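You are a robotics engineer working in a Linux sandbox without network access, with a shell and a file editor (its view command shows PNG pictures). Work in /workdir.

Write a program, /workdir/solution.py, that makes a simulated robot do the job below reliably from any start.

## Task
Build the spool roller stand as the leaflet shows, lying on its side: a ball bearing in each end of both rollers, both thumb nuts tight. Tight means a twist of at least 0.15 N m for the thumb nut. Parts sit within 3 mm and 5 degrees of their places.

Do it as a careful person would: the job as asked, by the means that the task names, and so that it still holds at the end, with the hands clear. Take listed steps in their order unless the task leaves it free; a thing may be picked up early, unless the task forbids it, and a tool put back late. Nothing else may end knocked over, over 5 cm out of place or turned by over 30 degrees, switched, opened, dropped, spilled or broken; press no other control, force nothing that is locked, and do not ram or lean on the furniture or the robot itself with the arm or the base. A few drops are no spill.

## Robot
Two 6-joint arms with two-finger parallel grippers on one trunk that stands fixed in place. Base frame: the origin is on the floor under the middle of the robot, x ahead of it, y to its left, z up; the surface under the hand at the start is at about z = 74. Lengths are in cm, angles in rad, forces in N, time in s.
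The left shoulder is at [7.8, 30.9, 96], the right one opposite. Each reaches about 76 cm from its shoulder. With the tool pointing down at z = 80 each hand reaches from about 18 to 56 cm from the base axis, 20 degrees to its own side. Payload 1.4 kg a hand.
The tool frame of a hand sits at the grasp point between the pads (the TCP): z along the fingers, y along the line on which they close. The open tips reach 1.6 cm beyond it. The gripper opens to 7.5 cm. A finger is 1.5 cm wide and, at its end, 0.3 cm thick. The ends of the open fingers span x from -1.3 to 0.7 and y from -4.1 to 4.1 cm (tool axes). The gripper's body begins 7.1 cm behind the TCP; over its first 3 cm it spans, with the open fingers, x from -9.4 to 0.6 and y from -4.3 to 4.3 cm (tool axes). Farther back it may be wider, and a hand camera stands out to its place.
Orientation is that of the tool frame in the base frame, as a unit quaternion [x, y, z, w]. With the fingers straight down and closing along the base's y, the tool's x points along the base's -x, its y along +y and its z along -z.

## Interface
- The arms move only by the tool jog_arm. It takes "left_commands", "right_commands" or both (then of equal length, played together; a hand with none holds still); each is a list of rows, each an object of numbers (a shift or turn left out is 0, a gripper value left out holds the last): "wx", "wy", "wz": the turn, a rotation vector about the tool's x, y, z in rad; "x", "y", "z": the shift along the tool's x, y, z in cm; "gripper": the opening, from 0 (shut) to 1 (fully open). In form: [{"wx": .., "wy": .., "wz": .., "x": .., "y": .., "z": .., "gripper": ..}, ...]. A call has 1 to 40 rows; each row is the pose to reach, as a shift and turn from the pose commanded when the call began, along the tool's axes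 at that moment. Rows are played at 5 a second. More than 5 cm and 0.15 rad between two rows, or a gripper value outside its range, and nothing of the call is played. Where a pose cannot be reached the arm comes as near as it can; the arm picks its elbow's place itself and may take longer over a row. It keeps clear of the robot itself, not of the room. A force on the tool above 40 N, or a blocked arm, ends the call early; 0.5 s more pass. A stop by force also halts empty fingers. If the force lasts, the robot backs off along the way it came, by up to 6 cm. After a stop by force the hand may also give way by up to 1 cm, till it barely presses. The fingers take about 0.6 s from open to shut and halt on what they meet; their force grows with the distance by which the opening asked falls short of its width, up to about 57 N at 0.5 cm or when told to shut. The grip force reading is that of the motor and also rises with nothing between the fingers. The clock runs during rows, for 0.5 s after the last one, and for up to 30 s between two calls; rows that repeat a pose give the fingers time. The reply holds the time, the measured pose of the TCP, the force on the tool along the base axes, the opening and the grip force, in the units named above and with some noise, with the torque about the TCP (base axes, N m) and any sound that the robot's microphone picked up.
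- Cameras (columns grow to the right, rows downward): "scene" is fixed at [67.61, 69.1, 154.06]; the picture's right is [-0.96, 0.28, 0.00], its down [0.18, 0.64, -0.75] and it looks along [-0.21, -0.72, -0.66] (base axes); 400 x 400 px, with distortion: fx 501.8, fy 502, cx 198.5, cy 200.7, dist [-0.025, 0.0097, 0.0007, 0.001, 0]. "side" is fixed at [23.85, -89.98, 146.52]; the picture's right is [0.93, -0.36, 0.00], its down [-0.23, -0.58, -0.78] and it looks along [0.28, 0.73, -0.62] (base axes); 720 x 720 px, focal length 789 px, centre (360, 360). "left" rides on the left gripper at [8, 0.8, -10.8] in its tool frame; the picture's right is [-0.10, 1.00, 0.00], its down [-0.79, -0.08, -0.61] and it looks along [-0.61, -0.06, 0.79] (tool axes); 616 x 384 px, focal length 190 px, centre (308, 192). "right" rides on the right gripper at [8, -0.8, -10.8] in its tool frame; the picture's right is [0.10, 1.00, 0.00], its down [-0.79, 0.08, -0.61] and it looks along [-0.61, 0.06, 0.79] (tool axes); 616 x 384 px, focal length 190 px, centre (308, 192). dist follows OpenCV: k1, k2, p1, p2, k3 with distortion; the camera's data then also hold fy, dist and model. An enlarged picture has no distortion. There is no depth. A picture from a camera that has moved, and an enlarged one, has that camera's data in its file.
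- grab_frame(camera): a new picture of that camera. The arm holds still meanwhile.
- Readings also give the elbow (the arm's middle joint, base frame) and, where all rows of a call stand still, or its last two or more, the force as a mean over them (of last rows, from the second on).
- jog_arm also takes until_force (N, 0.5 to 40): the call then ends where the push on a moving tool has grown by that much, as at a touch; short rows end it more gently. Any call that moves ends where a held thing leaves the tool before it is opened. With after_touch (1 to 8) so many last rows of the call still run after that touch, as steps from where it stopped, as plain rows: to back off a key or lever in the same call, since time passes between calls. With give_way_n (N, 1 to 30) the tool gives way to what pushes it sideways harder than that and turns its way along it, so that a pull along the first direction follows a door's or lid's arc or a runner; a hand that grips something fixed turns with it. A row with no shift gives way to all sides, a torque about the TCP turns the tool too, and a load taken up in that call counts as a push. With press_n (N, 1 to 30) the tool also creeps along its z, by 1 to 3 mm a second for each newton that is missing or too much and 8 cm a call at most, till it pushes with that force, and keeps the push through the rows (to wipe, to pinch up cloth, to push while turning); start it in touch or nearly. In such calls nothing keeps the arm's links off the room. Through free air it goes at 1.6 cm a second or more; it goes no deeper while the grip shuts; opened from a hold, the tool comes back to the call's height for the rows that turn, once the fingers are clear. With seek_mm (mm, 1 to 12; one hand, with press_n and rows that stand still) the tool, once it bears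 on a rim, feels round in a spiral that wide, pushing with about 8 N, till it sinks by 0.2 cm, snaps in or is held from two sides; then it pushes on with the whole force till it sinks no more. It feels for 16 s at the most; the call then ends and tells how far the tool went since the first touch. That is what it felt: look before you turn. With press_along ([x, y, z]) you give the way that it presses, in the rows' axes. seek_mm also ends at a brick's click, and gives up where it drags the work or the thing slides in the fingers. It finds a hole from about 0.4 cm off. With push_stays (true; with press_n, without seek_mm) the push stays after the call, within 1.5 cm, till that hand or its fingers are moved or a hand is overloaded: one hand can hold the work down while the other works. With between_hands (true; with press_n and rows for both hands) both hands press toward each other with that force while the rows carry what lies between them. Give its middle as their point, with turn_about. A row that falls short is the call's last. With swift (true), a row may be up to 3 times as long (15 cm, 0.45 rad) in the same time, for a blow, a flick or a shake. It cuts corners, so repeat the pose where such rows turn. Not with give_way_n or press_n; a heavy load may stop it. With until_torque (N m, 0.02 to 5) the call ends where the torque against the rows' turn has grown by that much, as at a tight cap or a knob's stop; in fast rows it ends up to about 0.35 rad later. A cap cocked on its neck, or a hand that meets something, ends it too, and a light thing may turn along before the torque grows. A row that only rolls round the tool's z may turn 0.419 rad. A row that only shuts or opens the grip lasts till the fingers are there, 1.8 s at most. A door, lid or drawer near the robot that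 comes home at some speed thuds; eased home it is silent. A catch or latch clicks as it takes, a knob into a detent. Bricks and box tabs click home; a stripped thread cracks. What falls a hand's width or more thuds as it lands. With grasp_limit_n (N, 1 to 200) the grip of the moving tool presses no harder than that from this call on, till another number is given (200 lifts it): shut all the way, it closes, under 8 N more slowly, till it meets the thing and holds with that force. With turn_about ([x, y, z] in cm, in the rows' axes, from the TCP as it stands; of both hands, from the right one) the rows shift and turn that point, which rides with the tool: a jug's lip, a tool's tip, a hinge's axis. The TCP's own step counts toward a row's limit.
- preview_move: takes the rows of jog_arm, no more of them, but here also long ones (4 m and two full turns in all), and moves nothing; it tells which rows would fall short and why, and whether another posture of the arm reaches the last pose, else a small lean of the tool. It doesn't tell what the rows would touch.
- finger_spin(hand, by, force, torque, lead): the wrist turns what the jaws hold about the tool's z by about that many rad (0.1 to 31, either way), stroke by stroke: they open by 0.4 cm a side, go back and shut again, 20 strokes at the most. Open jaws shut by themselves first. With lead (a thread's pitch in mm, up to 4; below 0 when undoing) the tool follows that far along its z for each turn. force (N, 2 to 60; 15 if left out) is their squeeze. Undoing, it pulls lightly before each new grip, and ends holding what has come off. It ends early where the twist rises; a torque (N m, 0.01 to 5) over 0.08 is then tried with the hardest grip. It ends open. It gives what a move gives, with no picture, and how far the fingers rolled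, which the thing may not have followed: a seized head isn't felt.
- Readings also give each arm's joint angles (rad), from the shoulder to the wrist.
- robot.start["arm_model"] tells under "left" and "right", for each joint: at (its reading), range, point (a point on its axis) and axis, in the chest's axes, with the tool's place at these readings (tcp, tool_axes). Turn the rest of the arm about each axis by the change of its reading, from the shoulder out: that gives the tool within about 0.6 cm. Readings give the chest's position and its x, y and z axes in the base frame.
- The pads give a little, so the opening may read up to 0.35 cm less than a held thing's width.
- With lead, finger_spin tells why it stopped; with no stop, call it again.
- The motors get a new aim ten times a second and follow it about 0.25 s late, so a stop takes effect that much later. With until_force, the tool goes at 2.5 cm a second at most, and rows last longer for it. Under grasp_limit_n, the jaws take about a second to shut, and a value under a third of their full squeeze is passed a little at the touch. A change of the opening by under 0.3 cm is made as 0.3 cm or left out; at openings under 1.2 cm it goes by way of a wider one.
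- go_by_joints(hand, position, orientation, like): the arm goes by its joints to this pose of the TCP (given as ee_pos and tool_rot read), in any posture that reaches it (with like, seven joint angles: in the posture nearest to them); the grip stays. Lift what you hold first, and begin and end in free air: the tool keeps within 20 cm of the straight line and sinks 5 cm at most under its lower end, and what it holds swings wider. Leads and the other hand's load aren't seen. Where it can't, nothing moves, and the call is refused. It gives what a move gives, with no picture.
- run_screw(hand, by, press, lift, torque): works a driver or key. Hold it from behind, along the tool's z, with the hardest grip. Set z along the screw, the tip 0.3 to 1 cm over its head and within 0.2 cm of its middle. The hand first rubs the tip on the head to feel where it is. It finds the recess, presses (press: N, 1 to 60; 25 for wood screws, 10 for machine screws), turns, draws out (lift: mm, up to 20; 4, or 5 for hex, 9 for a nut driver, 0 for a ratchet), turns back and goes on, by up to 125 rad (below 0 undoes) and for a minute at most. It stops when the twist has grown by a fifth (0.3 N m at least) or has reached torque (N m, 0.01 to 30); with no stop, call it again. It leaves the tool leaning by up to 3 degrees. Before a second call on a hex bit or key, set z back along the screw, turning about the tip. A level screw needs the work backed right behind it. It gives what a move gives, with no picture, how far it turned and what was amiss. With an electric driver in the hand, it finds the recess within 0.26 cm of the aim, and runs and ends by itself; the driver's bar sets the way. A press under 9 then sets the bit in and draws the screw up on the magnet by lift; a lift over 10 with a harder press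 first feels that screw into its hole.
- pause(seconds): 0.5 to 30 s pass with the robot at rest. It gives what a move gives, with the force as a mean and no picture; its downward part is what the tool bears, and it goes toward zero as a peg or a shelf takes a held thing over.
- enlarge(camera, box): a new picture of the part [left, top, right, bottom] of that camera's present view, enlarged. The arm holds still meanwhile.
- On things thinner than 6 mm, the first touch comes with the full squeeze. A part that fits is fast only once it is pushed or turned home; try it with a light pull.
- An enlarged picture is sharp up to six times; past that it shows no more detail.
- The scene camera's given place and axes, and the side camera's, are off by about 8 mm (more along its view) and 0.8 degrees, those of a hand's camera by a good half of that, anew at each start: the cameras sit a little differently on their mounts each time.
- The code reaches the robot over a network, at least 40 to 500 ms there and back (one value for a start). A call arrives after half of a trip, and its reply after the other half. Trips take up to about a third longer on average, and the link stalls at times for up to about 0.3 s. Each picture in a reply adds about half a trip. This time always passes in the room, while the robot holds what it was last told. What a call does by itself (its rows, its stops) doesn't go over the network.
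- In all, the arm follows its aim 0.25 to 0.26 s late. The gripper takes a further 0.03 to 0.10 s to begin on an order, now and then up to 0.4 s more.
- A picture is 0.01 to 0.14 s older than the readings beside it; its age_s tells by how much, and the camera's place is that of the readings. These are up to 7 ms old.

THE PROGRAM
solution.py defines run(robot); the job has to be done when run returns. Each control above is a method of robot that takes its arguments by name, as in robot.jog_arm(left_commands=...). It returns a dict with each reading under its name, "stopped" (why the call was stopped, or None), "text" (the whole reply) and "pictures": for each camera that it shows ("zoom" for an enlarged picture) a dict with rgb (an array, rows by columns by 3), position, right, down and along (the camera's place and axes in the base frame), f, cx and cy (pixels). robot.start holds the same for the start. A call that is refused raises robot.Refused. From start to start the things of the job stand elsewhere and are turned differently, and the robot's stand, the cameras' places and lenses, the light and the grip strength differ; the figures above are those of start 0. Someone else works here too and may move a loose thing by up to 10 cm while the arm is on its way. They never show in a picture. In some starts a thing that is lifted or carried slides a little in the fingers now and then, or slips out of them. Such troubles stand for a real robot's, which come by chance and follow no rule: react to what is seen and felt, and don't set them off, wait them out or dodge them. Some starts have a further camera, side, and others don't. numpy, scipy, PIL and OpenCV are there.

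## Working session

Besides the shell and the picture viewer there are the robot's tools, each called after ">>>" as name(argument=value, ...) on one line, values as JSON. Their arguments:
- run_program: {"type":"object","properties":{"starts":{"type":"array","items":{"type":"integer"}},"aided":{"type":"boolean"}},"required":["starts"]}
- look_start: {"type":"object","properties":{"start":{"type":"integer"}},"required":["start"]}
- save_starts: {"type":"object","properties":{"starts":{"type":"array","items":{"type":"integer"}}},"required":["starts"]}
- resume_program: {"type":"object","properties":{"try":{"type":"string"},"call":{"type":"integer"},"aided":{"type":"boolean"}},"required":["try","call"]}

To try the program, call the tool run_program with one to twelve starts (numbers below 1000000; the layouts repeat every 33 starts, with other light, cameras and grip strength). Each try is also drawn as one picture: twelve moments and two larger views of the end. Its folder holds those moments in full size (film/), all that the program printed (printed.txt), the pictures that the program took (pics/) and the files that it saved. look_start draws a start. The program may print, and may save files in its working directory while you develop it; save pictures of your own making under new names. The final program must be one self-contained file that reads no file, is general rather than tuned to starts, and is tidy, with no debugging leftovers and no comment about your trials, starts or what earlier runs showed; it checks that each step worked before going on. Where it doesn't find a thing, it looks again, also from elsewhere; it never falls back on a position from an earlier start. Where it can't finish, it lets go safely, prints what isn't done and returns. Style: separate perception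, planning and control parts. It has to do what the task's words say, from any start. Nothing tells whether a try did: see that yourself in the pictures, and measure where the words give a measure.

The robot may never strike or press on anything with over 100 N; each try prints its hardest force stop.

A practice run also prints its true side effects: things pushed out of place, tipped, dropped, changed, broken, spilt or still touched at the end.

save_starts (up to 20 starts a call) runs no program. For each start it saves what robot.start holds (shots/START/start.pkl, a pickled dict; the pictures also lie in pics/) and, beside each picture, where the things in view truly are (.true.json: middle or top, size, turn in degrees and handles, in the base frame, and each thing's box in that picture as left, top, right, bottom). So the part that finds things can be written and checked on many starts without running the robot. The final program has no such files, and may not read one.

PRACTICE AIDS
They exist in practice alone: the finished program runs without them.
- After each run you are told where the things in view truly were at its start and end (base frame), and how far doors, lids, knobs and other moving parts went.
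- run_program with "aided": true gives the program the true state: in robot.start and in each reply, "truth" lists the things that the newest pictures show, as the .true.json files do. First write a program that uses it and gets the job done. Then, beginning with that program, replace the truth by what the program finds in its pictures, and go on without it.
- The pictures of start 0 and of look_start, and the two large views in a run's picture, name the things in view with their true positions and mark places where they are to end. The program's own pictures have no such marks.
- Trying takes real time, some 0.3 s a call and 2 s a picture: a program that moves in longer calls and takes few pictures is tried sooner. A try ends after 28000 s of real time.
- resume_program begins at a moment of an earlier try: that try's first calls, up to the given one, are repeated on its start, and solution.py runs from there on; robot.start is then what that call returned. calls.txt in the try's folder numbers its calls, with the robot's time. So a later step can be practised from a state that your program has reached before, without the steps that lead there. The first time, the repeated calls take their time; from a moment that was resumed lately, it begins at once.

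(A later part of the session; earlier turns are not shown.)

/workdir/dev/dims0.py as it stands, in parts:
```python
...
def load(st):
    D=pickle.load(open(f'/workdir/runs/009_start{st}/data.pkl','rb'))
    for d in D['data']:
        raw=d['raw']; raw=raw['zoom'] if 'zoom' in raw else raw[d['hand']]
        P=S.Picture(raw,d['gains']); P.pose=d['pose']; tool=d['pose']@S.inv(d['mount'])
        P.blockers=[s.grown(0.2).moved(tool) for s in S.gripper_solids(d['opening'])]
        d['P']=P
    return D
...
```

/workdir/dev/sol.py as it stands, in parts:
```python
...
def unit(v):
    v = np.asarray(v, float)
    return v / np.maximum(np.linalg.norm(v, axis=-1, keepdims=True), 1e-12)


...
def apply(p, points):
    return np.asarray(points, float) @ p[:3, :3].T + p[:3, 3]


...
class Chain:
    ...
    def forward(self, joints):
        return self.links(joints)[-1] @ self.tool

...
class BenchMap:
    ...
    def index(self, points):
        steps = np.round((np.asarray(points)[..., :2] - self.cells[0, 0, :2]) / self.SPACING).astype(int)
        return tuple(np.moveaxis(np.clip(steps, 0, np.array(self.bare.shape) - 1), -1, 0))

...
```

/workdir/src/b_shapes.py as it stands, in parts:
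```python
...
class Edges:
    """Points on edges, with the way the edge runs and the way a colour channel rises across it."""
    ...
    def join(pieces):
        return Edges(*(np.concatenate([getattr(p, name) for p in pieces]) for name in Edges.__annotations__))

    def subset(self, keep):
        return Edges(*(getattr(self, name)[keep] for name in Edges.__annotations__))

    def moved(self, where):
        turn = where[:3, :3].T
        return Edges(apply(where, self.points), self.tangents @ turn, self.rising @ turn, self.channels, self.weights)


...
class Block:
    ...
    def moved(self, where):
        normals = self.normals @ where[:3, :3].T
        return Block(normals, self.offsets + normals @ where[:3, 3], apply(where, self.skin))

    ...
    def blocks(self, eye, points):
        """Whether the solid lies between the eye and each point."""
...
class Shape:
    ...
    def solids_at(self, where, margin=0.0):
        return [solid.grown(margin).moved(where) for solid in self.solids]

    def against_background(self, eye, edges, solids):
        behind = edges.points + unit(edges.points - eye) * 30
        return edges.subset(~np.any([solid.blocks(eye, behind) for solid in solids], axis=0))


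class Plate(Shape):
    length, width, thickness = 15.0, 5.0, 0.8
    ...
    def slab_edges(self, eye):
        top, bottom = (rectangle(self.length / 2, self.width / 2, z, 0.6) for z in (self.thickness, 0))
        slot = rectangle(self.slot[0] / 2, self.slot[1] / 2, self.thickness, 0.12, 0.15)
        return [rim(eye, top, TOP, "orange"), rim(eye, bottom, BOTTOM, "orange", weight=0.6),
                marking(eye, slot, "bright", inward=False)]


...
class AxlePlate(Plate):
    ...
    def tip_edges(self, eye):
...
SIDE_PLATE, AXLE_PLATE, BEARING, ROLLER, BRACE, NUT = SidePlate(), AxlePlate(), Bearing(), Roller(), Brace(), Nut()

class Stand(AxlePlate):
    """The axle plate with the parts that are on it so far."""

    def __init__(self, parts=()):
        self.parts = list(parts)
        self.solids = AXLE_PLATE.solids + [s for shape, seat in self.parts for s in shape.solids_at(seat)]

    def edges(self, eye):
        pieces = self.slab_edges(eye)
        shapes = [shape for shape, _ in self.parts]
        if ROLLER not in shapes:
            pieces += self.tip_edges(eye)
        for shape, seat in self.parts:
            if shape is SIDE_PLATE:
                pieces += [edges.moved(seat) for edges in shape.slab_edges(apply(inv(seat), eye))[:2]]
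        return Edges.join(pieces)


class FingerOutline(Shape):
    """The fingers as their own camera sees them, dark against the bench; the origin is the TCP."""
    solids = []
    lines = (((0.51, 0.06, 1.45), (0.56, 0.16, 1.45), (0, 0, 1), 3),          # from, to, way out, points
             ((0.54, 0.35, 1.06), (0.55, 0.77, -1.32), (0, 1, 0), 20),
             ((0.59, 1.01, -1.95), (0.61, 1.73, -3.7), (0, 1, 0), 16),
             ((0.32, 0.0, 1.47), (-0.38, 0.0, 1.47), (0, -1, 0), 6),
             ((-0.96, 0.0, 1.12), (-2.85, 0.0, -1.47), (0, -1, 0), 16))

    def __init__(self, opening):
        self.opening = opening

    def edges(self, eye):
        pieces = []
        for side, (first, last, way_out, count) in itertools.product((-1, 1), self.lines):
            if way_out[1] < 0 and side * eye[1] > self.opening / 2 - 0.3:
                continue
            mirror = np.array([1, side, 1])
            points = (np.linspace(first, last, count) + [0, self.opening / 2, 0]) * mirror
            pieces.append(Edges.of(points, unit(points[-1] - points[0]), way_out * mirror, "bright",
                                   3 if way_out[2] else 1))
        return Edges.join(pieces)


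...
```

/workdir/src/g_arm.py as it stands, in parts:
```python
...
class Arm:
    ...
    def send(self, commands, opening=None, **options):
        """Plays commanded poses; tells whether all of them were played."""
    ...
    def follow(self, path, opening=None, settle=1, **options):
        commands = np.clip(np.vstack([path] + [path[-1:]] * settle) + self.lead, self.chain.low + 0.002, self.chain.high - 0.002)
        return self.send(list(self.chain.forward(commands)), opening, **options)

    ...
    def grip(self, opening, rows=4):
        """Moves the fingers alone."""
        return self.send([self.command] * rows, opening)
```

```bash
cd /workdir && cat src/g_arm.py src/h_job.py src/i_hands.py dev/h.py dev/build.py solution.py
```

```text
# ======================================================================================
# Control: one arm and its gripper
# ======================================================================================

class Arm:
    """Plays paths of joint angles, leading each joint by what its friction held it back at the last arrival."""
    ROW_KEYS = ("x", "y", "z", "wx", "wy", "wz")
    ROWS_PER_CALL = 40

    def __init__(self, robot, hand, belief):
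        self.robot, self.hand, self.belief = robot, hand, belief
        self.chain = belief.chains[hand]
        self.command = tool_reading(robot.start, hand)
        self.lead = np.array([0.001, 0.003, 0.006, -0.011, 0.006, 0.01])
        self.reply = robot.start

    @property
    def joints(self):
        return self.belief.joints[self.hand]

    @property
    def width(self):
        return self.belief.openings[self.hand]

    def take_reply(self, reply):
        self.reply = reply
        self.belief.arm_moved(self.hand, self.chain.inverse(tool_reading(reply, self.hand), self.joints)[0])
        self.belief.openings[self.hand] = float(reply[self.hand + "_width"])

    def send(self, commands, opening=None, **options):
        """Plays commanded poses; tells whether all of them were played."""
        commands = self.in_small_steps(commands)
        for first in range(0, len(commands), self.ROWS_PER_CALL):
            chunk = commands[first:first + self.ROWS_PER_CALL]
            rows = [dict(zip(self.ROW_KEYS, map(float, difference(self.command, c)))) for c in chunk]
            if opening is not None:
                rows = [dict(row, gripper=float(np.clip(opening / FULL_OPENING, 0, 1))) for row in rows]
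            self.take_reply(self.robot.jog_arm(**{self.hand + "_commands": rows}, **options))
            if self.reply["stopped"] or "out of reach" in self.reply["text"]:
                self.command = tool_reading(self.reply, self.hand)
                return False
            self.command = chunk[-1]
        return True

    def in_small_steps(self, commands):
        result = []
        for before, after in itertools.pairwise([self.command, *commands]):
            change = difference(before, after)
            count = int(max(norm(change[:3]) / 4.6, norm(change[3:]) / 0.14)) + 1
            result += [blend(before, after, k / count) for k in range(1, count + 1)]
        return result

    def follow(self, path, opening=None, settle=1, **options):
        commands = np.clip(np.vstack([path] + [path[-1:]] * settle) + self.lead, self.chain.low + 0.002, self.chain.high - 0.002)
        return self.send(list(self.chain.forward(commands)), opening, **options)

    def arrive(self, path, opening=None):
        """Follows a path that ends in free air, and learns how far the joints stay behind."""
        if not self.follow(path, opening):
            return False
        lead = self.lead + path[-1] - self.joints
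        if np.abs(lead).max() > 0.05:
            print("   RESYNC", lead)
            self.command = self.chain.forward(self.joints + self.lead)
            return False
        self.lead = lead
        return True

    def grip(self, opening, rows=4):
        """Moves the fingers alone."""
        return self.send([self.command] * rows, opening)


# ======================================================================================
# The job: finding the parts
# ======================================================================================

NEEDED = {AXLE_PLATE: 1, SIDE_PLATE: 1, BRACE: 1, ROLLER: 2, NUT: 2, BEARING: 4}
SIDES = {"left": 1, "right": -1}
OTHER = {"left": "right", "right": "left"}


class Cell:
    """Both hands with their eyes, and the small moves that every step is made of."""

    def __init__(self, robot):
        self.belief = Belief(robot.start)
        self.bench = BenchMap()
        self.planner = Planner(self.belief, self.bench)
        self.arms = {hand: Arm(robot, hand, self.belief) for hand in HANDS}
        self.eyes = {hand: Eye(robot, hand, self.belief) for hand in HANDS}

    def tool(self, hand):
        return self.belief.tool(hand)

    def travel(self, hand, target, opening=None):
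        for _ in range(3):
            if self.arms[hand].arrive(self.planner.route(hand, target), opening):
                return
        raise Trouble(f"the {hand} arm did not get to its place")

    def nudge(self, hand, target, point=FINGERTIPS):
        if not self.arms[hand].arrive(self.planner.correction(hand, target, point)):
            raise Trouble(f"the {hand} arm was held up")

    def slide(self, hand, target, step=1.0, opening=None, **options):
        return self.arms[hand].follow(self.planner.line(hand, target, step), opening, **options)

    def park(self, hand):
        side = SIDES[hand]
        place = pose((25, side * 46, 97), tool_rotation(side * 30 * DEG, 10 * DEG))
        if norm(self.tool(hand)[:3, 3] - place[:3, 3]) > 3:
            self.travel(hand, place)


class Scout:
    """Looks over the bench for parts."""
    VIEWS = (((36, 24, 95), 0, 8), ((40, 4, 94), -25, 12), ((44, 14, 93), -50, 25), ((50, 28, 93), 5, 28),
             ((38, 38, 94), 45, 5), ((34, 10, 92), 30, 0))      # place, course and tilt of the left hand

    def __init__(self, cell):
        self.cell, self.belief = cell, cell.belief
        self.votes = {}

    def survey(self, hand):
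        eye, side, calibrated = self.cell.eyes[hand], SIDES[hand], False
        for (x, y, z), course, tilt in self.VIEWS:
            self.cell.travel(hand, pose((x, side * y, z), tool_rotation(side * course * DEG, tilt * DEG)))
            calibrated = calibrated or eye.calibrate()
            if calibrated:
                self.look_around(hand)

    def look_around(self, hand):
        eye = self.cell.eyes[hand]
        picture = eye.snap()
        masks = colour_masks(picture)
        for shape in NEEDED:
            for thing in self.belief.all(shape):
                if eye.share_in_view(thing) > 0.7:
                    self.votes[thing] = self.votes.get(thing, 0) + (1 if eye.locate(thing, [picture]) else -1)
            for where in sightings(eye.aim(picture), masks, shape, shape.rests[0]):
                self.check(eye, shape, where, picture)
        self.cell.bench.take_in(eye.aim(picture))

    def check(self, eye, shape, where, picture):
        """Takes a sighting into the belief if a close-up bears it out."""
        if any(norm(t.place[:2] - where[:2, 3]) < APPEARANCE[shape][3] + 0.5 for t in self.belief.things
               if APPEARANCE[t.shape][0] == APPEARANCE[shape][0]):
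            return
        thing = self.belief.add(shape, where, 1.0, 0.15 if isinstance(shape, Plate) else 2.0)
        if eye.examine(thing, [picture]).good(0.55, 10):
            zoom = eye.snap(apply(where, (AXLE_PLATE if isinstance(shape, Plate) else shape).skin()), 2.0)
            fit = eye.examine(thing, [zoom])
            if fit.good(0.7) and self.axles_agree(eye, thing, fit, zoom) and self.belief.correct(eye.hand, thing, fit):
                self.votes[thing] = 1
                return
        self.belief.remove(thing)

    def axles_agree(self, eye, thing, fit, picture):
        """The two plates look alike but for the tips of the axles."""
        if not isinstance(thing.shape, Plate):
            return True
        tips = fit_shape(AXLE_PLATE, [picture], fit.pose, doubt_of([0.2] * 3, [0.03] * 3), 0.5, eye.blockers(thing))
        if thing.shape is AXLE_PLATE:
            return tips.good(0.55, 15, "steel")
        return len(tips.matches("steel")) > 25 and not tips.good(0.4, 1, "steel")


# ======================================================================================
# The job: taking a part and fitting it
# ======================================================================================

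GRIP_DOUBT = doubt_of(0.3, 0.04, 0.3, 0.01, 0.1, 0.01)


@dataclass
class Seat:
    """Where a part belongs on the stand, and how far above that it first touches and is let go."""
    shape: Shape
    pose: np.ndarray
    entry: float
    release: float

    @property
    def span(self):
        return {SIDE_PLATE: 5.2, BRACE: 1.5}.get(self.shape, 0.0)


def seated(shape, x, z, entry, release):
    return Seat(shape, pose((x, 0, z)), entry - z, release)


def squared(in_hand):
    """Flat pads centre a part between them and take its roll away."""
    axis = in_hand[:3, 2]
    result = pose(in_hand[:3, 3], turn_between(axis, axis * [1, 0, 1]) @ in_hand[:3, :3])
    return result


class Fitter:
    """Takes parts and puts them on the stand."""

    def __init__(self, cell, stand):
        self.cell, self.belief, self.planner, self.stand = cell, cell.belief, cell.planner, stand

    def pick(self, hand, thing, hold):
        cell, arm, eye = self.cell, self.cell.arms[hand], self.cell.eyes[hand]
        rise = max(thing.shape.height + 3.2 - hold.tool[2, 3], 2.5)
        cell.travel(hand, shifted(thing.pose @ hold.tool, UP * rise), hold.opening)
        self.belief.loosen(thing, 0.2, 0.02)
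        if not eye.locate(thing):
            raise Trouble(f"the {thing.shape.name} is not where it was")
        cell.nudge(hand, shifted(thing.pose @ hold.tool, UP * (rise - 0.9)))
        cell.slide(hand, shifted(cell.tool(hand), UP * ((thing.pose @ hold.tool)[2, 3] - cell.tool(hand)[2, 3])), 0.5)
        self.belief.loosen(thing, 0.05, 0.01)
        if not eye.locate(thing):
            raise Trouble(f"the {thing.shape.name} is not between the fingers")
        print("   pick miss", difference(thing.pose @ hold.tool, cell.tool(hand)) * [10, 10, 10, 57, 57, 57])
        in_hand = inv(cell.tool(hand)) @ thing.pose
        arm.grip(hold.width + 0.2, 2)
        arm.grip(0, 4)
        print("   width", arm.width, arm.reply[hand + "_gripper_force"])
        if not -0.45 < arm.width - hold.width < 0.25:
            raise Trouble(f"the fingers missed the {thing.shape.name}")
        in_hand = squared(in_hand)
        middle = in_hand[:3, 3] + in_hand[:3, 2] * ((FINGERTIPS - in_hand[:3, 3]) @ in_hand[:3, 2])
        self.belief.loads[hand] = Load(thing.shape, shifted(in_hand, middle * [0, -1, 0]), arm.width)
        self.belief.remove(thing)
        cell.slide(hand, shifted(cell.tool(hand), UP * 3.0), 0.5)
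        self.belief.arm_pushed(hand)
        if not eye.locate_load(GRIP_DOUBT):
            raise Trouble(f"the {thing.shape.name} is not in the fingers")

    def measure(self, hand, seat):
        """Looks at the stand and the part in the fingers."""
        eye, load = self.cell.eyes[hand], self.belief.loads[hand]
        near = np.vstack([apply(self.cell.tool(hand) @ load.pose, load.shape.skin()),
                          apply(self.stand.pose @ seat.pose, UP * (seat.entry - 1.5))])
        pictures = [eye.close_up(self.stand), eye.snap(near, 0.8)]
        if not eye.locate_load(GRIP_DOUBT, pictures[1:]):
            raise Trouble(f"the {load.shape.name} is not in the fingers")
        if not eye.locate(self.stand, pictures):
            raise Trouble("the stand is not where it was")

    def offset(self, hand, seat):
        return difference(self.stand.pose @ seat.pose, self.cell.tool(hand) @ self.belief.loads[hand].pose)

    def above(self, hand, seat, rise):
        return self.stand.pose @ shifted(seat.pose, UP * rise) @ inv(self.belief.loads[hand].pose)

    def miss(self, hand, seat):
        """How far the part's worst point is beside its way down."""
        offset = self.offset(hand, seat)
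        return np.hypot(offset[0], abs(offset[1]) + abs(offset[5]) * seat.span)

    def line_up(self, hand, seat):
        for _ in range(6):
            self.cell.nudge(hand, self.above(hand, seat, seat.entry + 0.35), self.belief.loads[hand].pose[:3, 3])
            self.measure(hand, seat)
            print("   offset", self.offset(hand, seat) * [10, 10, 10, 57, 57, 57], self.cell.arms[hand].lead * 1e3)
            if self.miss(hand, seat) < 0.06:
                return

    def lower(self, hand, seat, rise, step):
        """Goes straight down till the part is so far above its seat; gives how far it stayed short."""
        self.cell.slide(hand, shifted(self.cell.tool(hand), UP * (rise - self.offset(hand, seat)[2])), step)
        print("   lowered", rise, self.offset(hand, seat) * [10, 10, 10, 57, 57, 57], self.cell.arms[hand].reply[hand + "_force"])
        return self.offset(hand, seat)[2] - rise

    def insert(self, hand, seat):
        self.belief.loosen(self.stand, 0.2, 0.02)
        self.cell.travel(hand, self.above(hand, seat, seat.entry + 1.5))
        self.measure(hand, seat)
        print("   first ", self.offset(hand, seat) * [10, 10, 10, 57, 57, 57], self.cell.arms[hand].lead * 1e3)
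        for _ in range(4):
            self.line_up(hand, seat)
            if self.lower(hand, seat, seat.entry - 0.5, 0.12) < 0.17:
                if seat.entry - seat.release > 2.5:
                    self.lower(hand, seat, seat.release + 1.1, 0.5)
                self.lower(hand, seat, seat.release, 0.12)
                self.belief.loosen(self.stand, 0.1, 0.01)
                self.measure(hand, seat)
                print("   seated", self.offset(hand, seat) * [10, 10, 10, 57, 57, 57])
                if self.offset(hand, seat)[2] < seat.release + 0.3:
                    return
            self.lower(hand, seat, seat.entry + 1.2, 0.4)
            self.belief.loosen(self.stand, 0.2, 0.02)
            self.measure(hand, seat)
        raise Trouble(f"the {seat.shape.name} does not go in")

    def let_go(self, hand):
        arm, load = self.cell.arms[hand], self.belief.loads[hand]
        arm.grip(load.width + 0.5, 3)
        arm.grip(load.width + 1.0, 2)
        self.belief.loads[hand] = None
        self.belief.arm_pushed(hand)

    def plan(self, things, seat):
        goal = self.stand.pose @ shifted(seat.pose, UP * seat.release)
        rises = (0, seat.entry - seat.release + 2.5)
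        cost, hand, hold, thing = min((self.planner.transfer(t, goal, rises) + (t,) for t in things), key=lambda p: p[0])
        print("   plan", seat.shape.name, round(cost, 2), hand, hold and round(angle_between(hold.tool[:3, 2], -UP) / DEG))
        return hand, hold, thing

    def turned_seat(self, hand, seat):
        load = self.belief.loads[hand]
        goal = self.stand.pose @ shifted(seat.pose, UP * seat.release)
        rises = (0, seat.entry - seat.release + 2.5)
        cost, goal = self.planner.best_pose(hand, seat.shape, goal, inv(load.pose), load.width + 1.0, rises, self.planner.obstacles())
        print("   place cost", cost)
        return replace(seat, pose=shifted(inv(self.stand.pose) @ goal, -UP * seat.release))

    def record(self, seat):
        self.stand.shape = Stand(getattr(self.stand.shape, "parts", []) + [(seat.shape, seat.pose)])
"""dev harness: overlays, logging, checkpoints, repl"""
import sys,os,time,pickle,traceback,glob,io,contextlib
import numpy as np, cv2
import sol as S
np.set_printoptions(precision=2,suppress=True,linewidth=200)
class Rob:
    def __init__(s,r): s.r=r; s.start=r.start; s.n=0; s.t=0; s.truth={}; s.last=None; s.note(r.start)
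    def note(s,rep):
        s.t=rep.get('t',s.t); s.last=rep
        if rep.get('truth'): s.tr=rep['truth']
    def __getattr__(s,k):
        f=getattr(s.r,k)
        if k=='Refused' or not callable(f): return f
        def g(**kw):
            s.n+=1; rep=f(**kw); s.note(rep)
            odd=[l for l in rep['text'].split('\n') if l.strip() and not l.startswith(('left_','right_','chest','t:','left joints allow','right joints allow','truth'))]
            if k not in('enlarge','grab_frame') and (odd or G.get('text')): print(f'   [{s.n}] {k}:',' | '.join(odd) if not G.get('text') else rep['text'].replace('\n',' | '))
            if rep.get('stopped'): print(f'   [{s.n}] {k} STOPPED:',rep['stopped'])
            return rep
        return g
G=dict(rob=None,k=0,save=True)
def base(pic):
    return np.clip(pic.rgb*165,0,255).astype(np.uint8)[...,::-1].copy()
def draw(im,pic,shape,where,blockers=(),col=None):
    m=S.measure_edges(shape,where,pic,0.05,blockers)
    if m is None: return im
    px=S.outline_in(pic,shape,where,blockers).pixels
    for o,f,p in zip(m[0],m[1],px):
        c=col or ((0,255,0) if f and abs(o)<max(1,.4*m[-1][0]) else (255,0,255))
        cv2.circle(im,tuple(int(v) for v in np.round(p)),1,c,-1)
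    return im
_find=S.find_shape
def find(shape,pics,guess,doubt,blockers=(),*a,**k):
    F=_find(shape,pics,guess,doubt,blockers,*a,**k)
    rob=G['rob']; G['k']+=1
    d=S.difference(guess,F.pose)
    if G.get('verbose',True): print(f"   fit {G['k']:3d} [{rob.n}] {shape.name[:10]:10s} {F.matched.sum():3d}/{len(F.matched):3d} at {F.pose[:3,3]} d {d[:3]} {d[3:]/S.DEG} sd {np.sqrt(np.diag(doubt))[:3]}")
    if G['save']:
        os.makedirs('f',exist_ok=True)
        for j,P in enumerate(pics):
            if P.f<200 and not G.get('wide'): continue
            cv2.imwrite(f"f/{G['k']:03d}{'_%d'%j if j else ''}_{shape.name.split()[0]}.jpg",draw(base(P),P,shape,F.pose,blockers))
    return F
S.find_shape=find
def wrap_robot(robot):
    G['rob']=Rob(robot); return G['rob']
class Pk(pickle.Pickler):
    def persistent_id(s,o):
        if isinstance(o,Rob): return 'rob'
        for k in ('SIDE_PLATE','AXLE_PLATE','BEARING','ROLLER','BRACE','NUT'):
            if o is getattr(S,k): return k
class Un(pickle.Unpickler):
    def persistent_load(s,k): return G['rob'] if k=='rob' else getattr(S,k)
def save(obj,name):
    with open(f'ck_{name}.pkl','wb') as f: Pk(f).dump((obj,G['rob'].n,G['k']))
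    print(f"== checkpoint {name} call {G['rob'].n} t={G['rob'].t} cpu={time.process_time():.0f}")
def load(path):
    obj,n,k=Un(open(path,'rb')).load()
    if G['rob'] is not None: G['rob'].n=n
    G['k']=k
    return obj
def report(b,truth=None,votes={}):
    for t in b.things:
        e=''
        if truth:
            c=[u for u in truth if t.shape.name in u['name']]
            if c:
                u=min(c,key=lambda u:np.hypot(*(np.array(u['centre'][:2])-t.place[:2]))); e=f"err {t.place[:2]-u['centre'][:2]} {S.wrap(S.heading(t.pose)/S.DEG-u['yaw'],180) if t.shape.symmetry else 0:.1f}"
        print(t.shape.name.ljust(12),t.place,'%.0f'%(S.heading(t.pose)/S.DEG),votes.get(t),e)
    for h in S.HANDS: print(h,(b.errors[h][:3]*1000).round(0).tolist(),b.errors[h][3:,:3].round(2).tolist(),(b.errors[h][3:,3:]*1000).round(0).tolist())
def repl(env,limit=900):
    t0=time.time()
    while time.time()-t0<limit:
        fs=sorted(glob.glob('/workdir/cmd/*.py'))
        if not fs: os.system('sleep 0.3'); continue
        code=open(fs[0]).read(); os.remove(fs[0]); out=io.StringIO()
        if code.strip()=='quit': return
        with contextlib.redirect_stdout(out):
            try: exec(code,env)
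            except BaseException: print(traceback.format_exc())
        open(fs[0][:-3]+'.tmp','w').write(out.getvalue()); os.rename(fs[0][:-3]+'.tmp',fs[0][:-3]+'.out'); t0=time.time()
def tr(names,tag=''):
    out=[]
    for t in G['rob'].tr:
        if any(n in t['name'] for n in names): out.append(f"{t['name'].split()[-1] if 'plate' not in t['name'] else t['name']} {t['centre']} y{t['yaw']:.0f} t{t['tilt']} z{t['foot_top_z']}")
    print('   TRUTH',tag,' | '.join(out))
def shot(name,cam='side',pts=None,r=9):
    """enlarged outside view"""
    rob=G['rob']; pics=rob.start['pictures'] if cam in rob.start.get('pictures',{}) else None
    os.makedirs('f',exist_ok=True); G['k']+=1
    d=G.setdefault('cam_'+cam,None) or rob.grab_frame(camera=cam)['pictures'][cam]; G['cam_'+cam]=d
    P=S.Picture(d,np.ones(3)); c=P.project(np.array(pts,float)); h=max(r*P.f/S.norm(P.pose[:3,3]-pts),P.size[0]/12)
    c=np.clip(c,h,P.size-h)
    im=rob.enlarge(camera=cam,box=[float(v) for v in np.r_[c-h,c+h]])['pictures']['zoom']['rgb']
    cv2.imwrite(f"f/{G['k']:03d}_{name}.jpg",im[...,::-1])
@contextlib.contextmanager
def logged():
    with open('log.txt','w',buffering=1) as f, contextlib.redirect_stdout(f):
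        try: yield
        except Exception: print(traceback.format_exc())
    print(open('log.txt').read()[-100:])
import glob,sys
txt=''.join(open(f).read() for f in sorted(glob.glob('/workdir/src/*.py')))
open('/workdir/dev/sol.py','w').write(txt)
if len(sys.argv)>1: open('/workdir/solution.py','w').write(txt)
import sys,os,pickle; sys.path.insert(0,'/workdir/dev')
import h as H, sol as S, numpy as np
def run(robot):
  with H.logged():
    H.G.update(verbose=False,save=False)
    rob=H.wrap_robot(robot); cell,F=H.load('/workdir/runs/017_start10/ck_step1.pkl'); b=cell.belief; stand=F.stand; hand='left'
    arm=cell.arms[hand]; ch=arm.chain; cell.park('right')
    for P,tilt in (((37.7,-7.8,87.5),10),((37,12,87.5),10)):
        T=S.pose(P,S.tool_rotation(ch.bearing(np.array(P)),tilt*S.DEG)); cell.travel(hand,T,2); goal=cell.planner.eased(hand,T[None])[0]
        u=cell.planner.eased(hand,S.shifted(T,S.UP)[None])[0]-goal; print(goal,u*1e3); R=S.rot_z(ch.bearing(np.array(P)))
        def rep(tag):
            e=arm.joints-goal; t=ch.forward(arm.joints); g=ch.forward(goal)
            print(tag.ljust(8),np.round(e*1e3,1),np.round((S.apply(t,[0,0,1.2])-S.apply(g,[0,0,1.2]))@R*10,1))
        B=np.array([.011,0,0,0,0,0])
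        for tag,dr,sd,settle in (('hop',[.9,.9,.9,.72,.5,.27,.09,0],[1,1,1,.6,.25,0,0,0],1),
             ('slow',[.7,1.4,1.4,1.4]+list(np.linspace(1.3,0,11)),[.5,1,1,1,.8,.6,.4,.2]+[0]*7,1),
             ('ease',[.7,1.4,1.4,1.4,1.1,.8,.6,.45,.32,.22,.14,.08,.04,0],[.5,1,1,1,.8,.6,.4,.2]+[0]*6,1),
             ('abrupt',[.8,1.6,1.6,1.6,1.2,.8,.4,0],[.5,1,1,1,.75,.5,.25,0],3)):
            for k in range(7):
                arm.follow(goal+np.outer(dr,u)-np.outer(sd,B),settle=settle); rep(tag)
```

View /workdir/start0/pics/000_side.png

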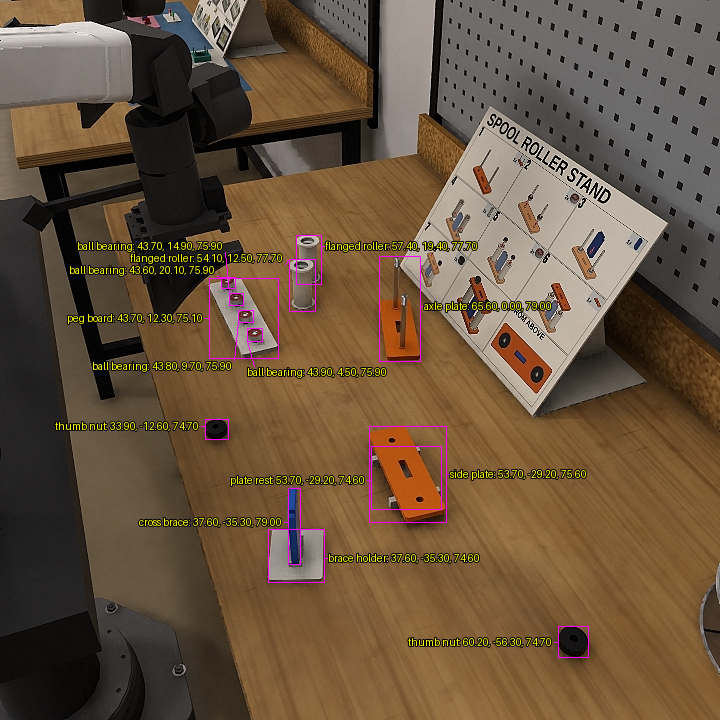

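```bash
cd /workdir && ls shots/10 shots/10/pics && python3 -c "
import json
d=json.load(open('shots/10/pics/000_scene.true.json'))
for t in (d if isinstance(d,list) else d.get('things',d)): print(t)
" | cut -c1-330; ls view | tail -30; cat dev/dims0.py; cat runs/017_start10/log.txt | grep -v "^   fit" | tail -60 | cut -c1-220
```

```text
shots/10:
pics
start.pkl

shots/10/pics:
000_left.json
000_left.png
000_left.true.json
000_right.json
000_right.png
000_right.true.json
000_scene.json
000_scene.png
000_scene.true.json
000_side.json
000_side.png
000_side.true.json
{'name': 'axle plate', 'centre': [35.2, -3.2, 79.0], 'size': [15.0, 5.0, 10.1], 'yaw': -61.0, 'tilt': 0, 'foot_top_z': [74.0, 84.1], 'box': [164, 163, 194, 239]}
{'name': 'ball bearing', 'centre': [34.7, 32.8, 75.9], 'size': [2.2, 2.2, 0.7], 'yaw': -97.0, 'tilt': 0, 'foot_top_z': [75.6, 76.3], 'box': [252, 133, 260, 140]}
{'name': 'flanged roller', 'centre': [53.5, 11.5, 77.7], 'size': [3.8, 3.8, 7.4], 'yaw': 169.0, 'tilt': 0, 'foot_top_z': [74.0, 81.4], 'box': [276, 178, 297, 215]}
{'name': 'ball bearing', 'centre': [33.4, 22.5, 75.9], 'size': [2.2, 2.2, 0.7], 'yaw': -97.0, 'tilt': 0, 'foot_top_z': [75.6, 76.3], 'box': [229, 149, 237, 155]}
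{'name': 'ball bearing', 'centre': [34.0, 27.6, 75.9], 'size': [2.2, 2.2, 0.7], 'yaw': -97.0, 'tilt': 0, 'foot_top_z': [75.6, 76.3], 'box': [241, 141, 250, 147]}
{'name': 'flanged roller', 'centre': [44.8, 36.3, 77.7], 'size': [3.8, 3.8, 7.4], 'yaw': 14.0, 'tilt': 0, 'foot_top_z': [74.0, 81.4], 'box': [288, 120, 306, 152]}
{'name': 'ball bearing', 'centre': [32.8, 17.3, 75.9], 'size': [2.2, 2.2, 0.7], 'yaw': -97.0, 'tilt': 0, 'foot_top_z': [75.6, 76.3], 'box': [216, 157, 225, 164]}
{'name': 'cross brace', 'centre': [54.9, -34.5, 79.0], 'size': [4.2, 0.8, 9.1], 'yaw': -63.0, 'tilt': 0, 'foot_top_z': [74.5, 83.6], 'box': [155, 325, 168, 378]}
{'name': 'side plate', 'centre': [52.1, -19.4, 75.6], 'size': [15.0, 5.0, 0.8], 'yaw': -88.0, 'tilt': 0, 'foot_top_z': [75.2, 76.0], 'box': [169, 260, 234, 330]}
{'name': 'thumb nut', 'centre': [38.3, -20.4, 74.7], 'size': [2.8, 2.8, 1.4], 'yaw': -29.0, 'tilt': 0, 'foot_top_z': [74.0, 75.4], 'box': [133, 258, 148, 273]}
{'name': 'thumb nut', 'centre': [27.4, -18.7, 74.7], 'size': [2.8, 2.8, 1.4], 'yaw': 50.0, 'tilt': 0, 'foot_top_z': [74.0, 75.4], 'box': [97, 232, 112, 245]}
{'name': 'peg board', 'centre': [33.7, 25.1, 75.1], 'size': [20.8, 5.6, 2.2], 'yaw': -97.0, 'tilt': 0, 'foot_top_z': [74.0, 76.2], 'box': [206, 133, 269, 175]}
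{'name': 'plate rest', 'centre': [52.1, -19.4, 74.6], 'size': [11.0, 6.4, 1.2], 'yaw': -88.0, 'tilt': 0, 'foot_top_z': [74.0, 75.2], 'box': [175, 272, 229, 322]}
{'name': 'brace holder', 'centre': [54.9, -34.5, 74.6], 'size': [7.0, 6.0, 1.2], 'yaw': -63.0, 'tilt': 0, 'foot_top_z': [74.0, 75.2], 'box': [140, 347, 185, 393]}
a509.png
a515.png
a520.png
a525.png
b.png
br.png
d.png
d1.png
d2.png
d3.png
m_left_0.png
m_left_18.png
m_left_27.png
m_left_9.png
m_right_0.png
m_right_18.png
m_right_27.png
m_right_9.png
m_scene_0.png
m_scene_12.png
m_scene_24.png
n.png
r.png
s.png
s509.png
s515.png
s520.png
s525.png
tip.png
x.png
import sys,pickle; sys.path.insert(0,'/workdir/dev')
import h as H, sol as S, numpy as np, cv2
def load(st):
    D=pickle.load(open(f'/workdir/runs/009_start{st}/data.pkl','rb'))
    for d in D['data']:
        raw=d['raw']; raw=raw['zoom'] if 'zoom' in raw else raw[d['hand']]
        P=S.Picture(raw,d['gains']); P.pose=d['pose']; tool=d['pose']@S.inv(d['mount'])
        P.blockers=[s.grown(0.2).moved(tool) for s in S.gripper_solids(d['opening'])]
        d['P']=P
    return D
if __name__=='__main__':
    tag=sys.argv[1]; ims=[]
    for st in (10,4):
        D=load(st)
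        ims+=[H.base(d['P']) for d in D['data'] if d['tag']==tag]
    ims=[cv2.resize(i,None,fx=.6,fy=.6,interpolation=cv2.INTER_AREA) for i in ims]
    while len(ims)%5: ims.append(ims[0]*0)
    cv2.imwrite('/workdir/view/d.png',np.vstack([np.hstack(ims[i:i+5]) for i in range(0,len(ims),5)]))
== checkpoint step3 call 289 t=535.2 cpu=10
   plan bearing 1.27 left 10
   pick miss [ 0.   -0.49  0.14  0.02  0.13 -0.11]
   width 2.07 55.2
   place cost 1.3519222521658498
   first  [-0.73 -0.95 39.87 -0.02 -0.55  0.07] [  1.6    3.92   5.95 -10.69   9.14   7.59]
   offset [ 0.1  -0.34 26.84  0.33  0.02 -0.14] [ 1.34  6.26 -1.29 -2.67  6.33  8.31]
   lowered 1.9500000000000002 [-0.19  0.32 19.42  0.25  0.23 -0.12] [-0.4, 0.4, 2.1]
   lowered 0.75 [ 0.06  0.46  8.57  0.15  0.19 -0.11] [-0.5, 0.4, 1.0]
   seated [-0.32  0.75  9.22  1.02  0.09 -0.04]
   TRUTH  axle plate [35.2, -3.2, 79.0] y-62 t0 z[74.0, 84.1] | bearing [32.8, 1.3, 75.3] y-152 t0 z[74.9, 75.7] | bearing [33.6, 22.5, 75.9] y-97 t0 z[75.6, 76.3] | bearing [32.8, 1.3, 82.1] y-137 t0 z[81.7, 82.5] | bea
== checkpoint step4 call 313 t=577.0 cpu=14
   plan bearing 1.3 left 10
   pick miss [-0.17  0.68  0.42 -0.2   0.27 -0.34]
   width 2.07 54.5
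   place cost 1.3991851846591927
   first  [ 0.15  0.61 37.35 -0.36  0.11 -0.19] [  0.82  -4.23  12.65 -13.28   4.05   6.77]
   offset [ 0.55 -0.6  24.63 -0.42  0.37 -0.03] [-0.69 -3.77  1.01 -3.43  0.91  3.19]
   offset [-0.07 -0.07 29.03 -0.05  0.24 -0.06] [-1.64 -0.8  -2.63 -2.96 -0.61  3.55]
   lowered 1.9500000000000002 [-1.1   0.81 22.86  0.2   0.28 -0.06] [1.2, 0.0, 1.2]
   lowered 3.6500000000000004 [-3.39  4.74 39.9   0.92  0.65 -0.04] [-4.0, 4.5, -1.9]
   offset [-2.79 -0.14 31.34  0.06  0.48  0.28] [  1.01  -9.89  26.96 -22.76  -1.28   2.26]
   offset [ 0.52 -1.05 25.5  -0.19  0.28 -0.02] [ 2.   -2.82  7.67 -9.36  1.12  2.26]
   offset [-0.02  1.52 31.65 -0.13  0.5  -0.06] [  0.65  -7.09  27.28 -23.99  -1.45   1.17]
   offset [ 1.28 -0.07 24.5  -0.11 -0.27 -0.39] [ -0.04  -8.69  17.27 -16.03   3.59   7.69]
   offset [-0.87 -1.28 26.48 -0.04 -0.16  0.17] [  2.73 -10.61  15.72 -14.54   3.23   2.79]
   offset [ 0.69 -0.33 26.69 -0.06  0.2  -0.07] [ 1.17 -1.59 -6.51  0.2   0.14  3.11]
   lowered 1.9500000000000002 [ 0.72  0.47 21.01  0.21  0.21  0.01] [3.3, -2.4, 0.4]
   lowered 0.75 [ 0.5   1.13 12.52  0.41  0.33 -0.14] [0.5, -0.7, 1.6]
   seated [ 0.33  0.56 13.03  0.25  0.32 -0.17]
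   lowered 3.6500000000000004 [-0.66  3.2  35.86  0.72  0.42 -0.17] [0.8, -0.1, -1.4]
   offset [-1.15  0.15 30.81  0.17  0.2  -0.38] [  2.8   -5.15   9.41 -11.01   2.31   2.84]
   offset [ 0.26  0.12 29.35 -0.01  0.26 -0.45] [  2.13  -1.1    8.45 -12.29   0.3    0.45]
   lowered 1.9500000000000002 [ 0.32  0.64 19.69  0.09  0.15 -0.62] [1.4, -1.9, 0.5]
   lowered 0.75 [ 0.84  0.58  7.44  0.15  0.25 -0.61] [1.3, -0.8, 0.2]
   seated [ 0.48  0.62  8.    0.65  0.15 -0.53]
   TRUTH  axle plate [35.4, -3.5, 79.0] y-61 t0 z[74.0, 84.1] | bearing [32.9, 1.0, 75.3] y-151 t0 z[74.9, 75.6] | bearing [37.9, -8.1, 82.1] y-167 t0 z[81.7, 82.5] | bearing [32.9, 1.0, 82.1] y-137 t0 z[81.7, 82.4] | be
== checkpoint step5 call 375 t=663.6 cpu=20
   plan side plate 0.51 right 10
   pick miss [-0.57  0.33 -0.63 -0.08  0.01  0.1 ]
   width 4.9 54.5
   place cost 0.24292240568040682
   first  [ 3.01  1.26 29.08  0.1  -0.16 -0.04] [ 3.88 -0.7   4.22 -7.84 12.61 15.4 ]
   offset [ 0.12  0.22 19.75  0.28 -0.21 -0.06] [ 4.05 -0.19  3.44 -4.95 11.7   7.98]
   lowered 1.1500000000000004 [-0.25  0.22 12.78  0.19 -0.28 -0.04] [-0.1, -0.6, 1.1]
   lowered -0.1 [ 0.04  0.58  0.61  0.2  -0.28 -0.04] [0.9, -1.2, 0.3]
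Traceback (most recent call last):
  File "/workdir/dev/h.py", line 99, in logged
    try: yield
         ^^^^^
  File "solution.py", line 14, in run
    F.insert(hand,seat)
    ~~~~~~~~^^^^^^^^^^^
  File "/workdir/dev/sol.py", line 1637, in insert
    self.measure(hand, seat)
    ~~~~~~~~~~~~^^^^^^^^^^^^
  File "/workdir/dev/sol.py", line 1598, in measure
    raise Trouble("the stand is not where it was")
sol.Trouble: the stand is not where it was
```

```bash
cd /workdir && python3 - <<'EOF'
import re
p='src/b_shapes.py'; s=open(p).read()
old=s[s.index('class Stand(AxlePlate):'):s.index('class FingerOutline(Shape):')]
new='''class Stand(AxlePlate):
    """The axle plate with the parts that are on it so far, each as its shape and its pose on the plate."""

    def __init__(self, parts=()):
        self.parts = list(parts)
        self.solids = AXLE_PLATE.solids + [s for shape, seat in self.parts for s in shape.solids_at(seat)]

    def edges(self, eye):
        pieces = self.slab_edges(eye)
        shapes = [shape for shape, _ in self.parts]
        if ROLLER not in shapes or SIDE_PLATE in shapes:
            pieces += self.tip_edges(eye)
        for part in self.parts:
            shape, seat = part
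            edges = shape.edges(apply(inv(seat), eye)).moved(seat)
            if shape in (ROLLER, BRACE):
                edges = edges.subset(edges.channels != CHANNEL_INDEX["bright"])
                behind = [s for other in self.parts if other is not part and other[0] in (ROLLER, BRACE)
                          for s in other[0].solids_at(other[1], 0.15)]
                edges = self.against_background(eye, edges, behind)
            if shape is SIDE_PLATE:
                edges = edges.subset(edges.channels == CHANNEL_INDEX["orange"])
            pieces.append(replace(edges, weights=edges.weights * 0.4))
        return Edges.join(pieces)


'''
s=s.replace(old,new)
s=s.replace('''        behind = edges.points + unit(edges.points - eye) * 30
        return edges.subset(~np.any([solid.blocks(eye, behind) for solid in solids], axis=0))''','''        behind = edges.points + unit(edges.points - eye) * 30
        covered = np.zeros(len(behind), bool)
        for solid in solids:
            covered |= solid.blocks(eye, behind)
        return edges.subset(~covered)''')
open(p,'w').write(s)

p='src/g_arm.py'; s=open(p).read()
old=s[s.index('    def follow(self'):s.index('    def grip(self')]
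new='''    def follow(self, path, lead, opening=None, settle=1, **options):
        aims = np.clip(np.vstack([path] + [path[-1:]] * settle) + lead, self.chain.low + 0.002, self.chain.high - 0.002)
        return self.send(list(self.chain.forward(aims)), opening, **options)

    def arrive(self, path, opening=None, gain=1.0):
        """Follows a path that ends in free air, and learns how far the joints stay behind."""
        if not self.follow(path, self.lead, opening):
            return False
        self.lag = self.lead + path[-1] - self.joints
        if np.abs(self.lag).max() > 0.05:
            self.command, self.lag = self.chain.forward(self.joints + self.lead), self.lead
            return False
        self.lead = self.lead + (self.lag - self.lead) * [gain, gain, gain, gain, 1, 1]
        return True

'''
s=s.replace(old,new)
s=s.replace('''        self.lead = np.array([0.001, 0.003, 0.006, -0.011, 0.006, 0.01])''','''        self.lead = self.lag = np.array([0.001, 0.003, 0.006, -0.011, 0.006, 0.01])''')
open(p,'w').write(s)
EOF
cat runs/017_start10/calls.txt | sed -n '370,400p' | cut -c1-150; ls runs/017_start10; cat runs/017_start10/solution.py 2>/dev/null | head -30
```

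```text
370 658.7 s enlarge
371 660.5 s jog_arm
372 661.9 s jog_arm
373 663.6 s jog_arm
374 663.8 s enlarge
375 664.4 s enlarge
376 673.5 s jog_arm
377 682.5 s jog_arm
378 683.6 s jog_arm
379 683.9 s enlarge
380 686.6 s jog_arm
381 688.3 s jog_arm
382 688.5 s enlarge
383 690.1 s jog_arm
384 691.8 s jog_arm
385 694.1 s jog_arm
386 694.4 s enlarge
387 701.0 s jog_arm
388 701.2 s enlarge
389 701.5 s enlarge
390 704.5 s jog_arm
391 704.7 s enlarge
392 705.0 s enlarge
393 707.7 s jog_arm
394 711.0 s jog_arm
395 711.2 s enlarge
396 711.5 s enlarge
calls.txt
ck_step0.pkl
ck_step1.pkl
ck_step2.pkl
ck_step3.pkl
ck_step4.pkl
ck_step5.pkl
f
film
film.png
log.txt
pics
printed.txt
solution.py
import sys,os,pickle; sys.path.insert(0,'/workdir/dev')
import h as H, sol as S, numpy as np
def run(robot):
  with H.logged():
    rob=H.wrap_robot(robot); cell,F=H.load('/workdir/runs/013_start10/ck_step1.pkl'); b=cell.belief; stand=F.stand
    for a in cell.arms.values(): a.lead=np.array([0.001, 0.003, 0.006, -0.011, 0.006, 0.01])
    for k,seat in enumerate([S.seated(S.BRACE,0,0.1,0.8,-.1),S.seated(S.ROLLER,-5.2,1.0,10.15,-.1),S.seated(S.ROLLER,5.2,1.0,10.15,-.1),
                 S.seated(S.BEARING,-5.2,7.7,10.15,0.75),S.seated(S.BEARING,5.2,7.7,10.15,0.75),S.seated(S.SIDE_PLATE,0,8.5,10.15,-.1)]):
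        H.save((cell,F),'step%d'%k)
        nm=seat.shape.name
        hand,hold,thing=F.plan(b.all(seat.shape),seat); cell.park(S.OTHER[hand])
        F.pick(hand,thing,hold)
        seat=F.turned_seat(hand,seat)
        F.insert(hand,seat)
        F.let_go(hand); F.record(seat)
        cell.slide(hand,cell.planner.lifted(hand,cell.tool(hand)),1.2)
        b.loosen(stand,0.3,0.03); cell.eyes[hand].locate(stand); H.tr([nm,'axle']); H.shot('done',pts=stand.place+[0,0,6])
    H.save((cell,F),'plate')
```

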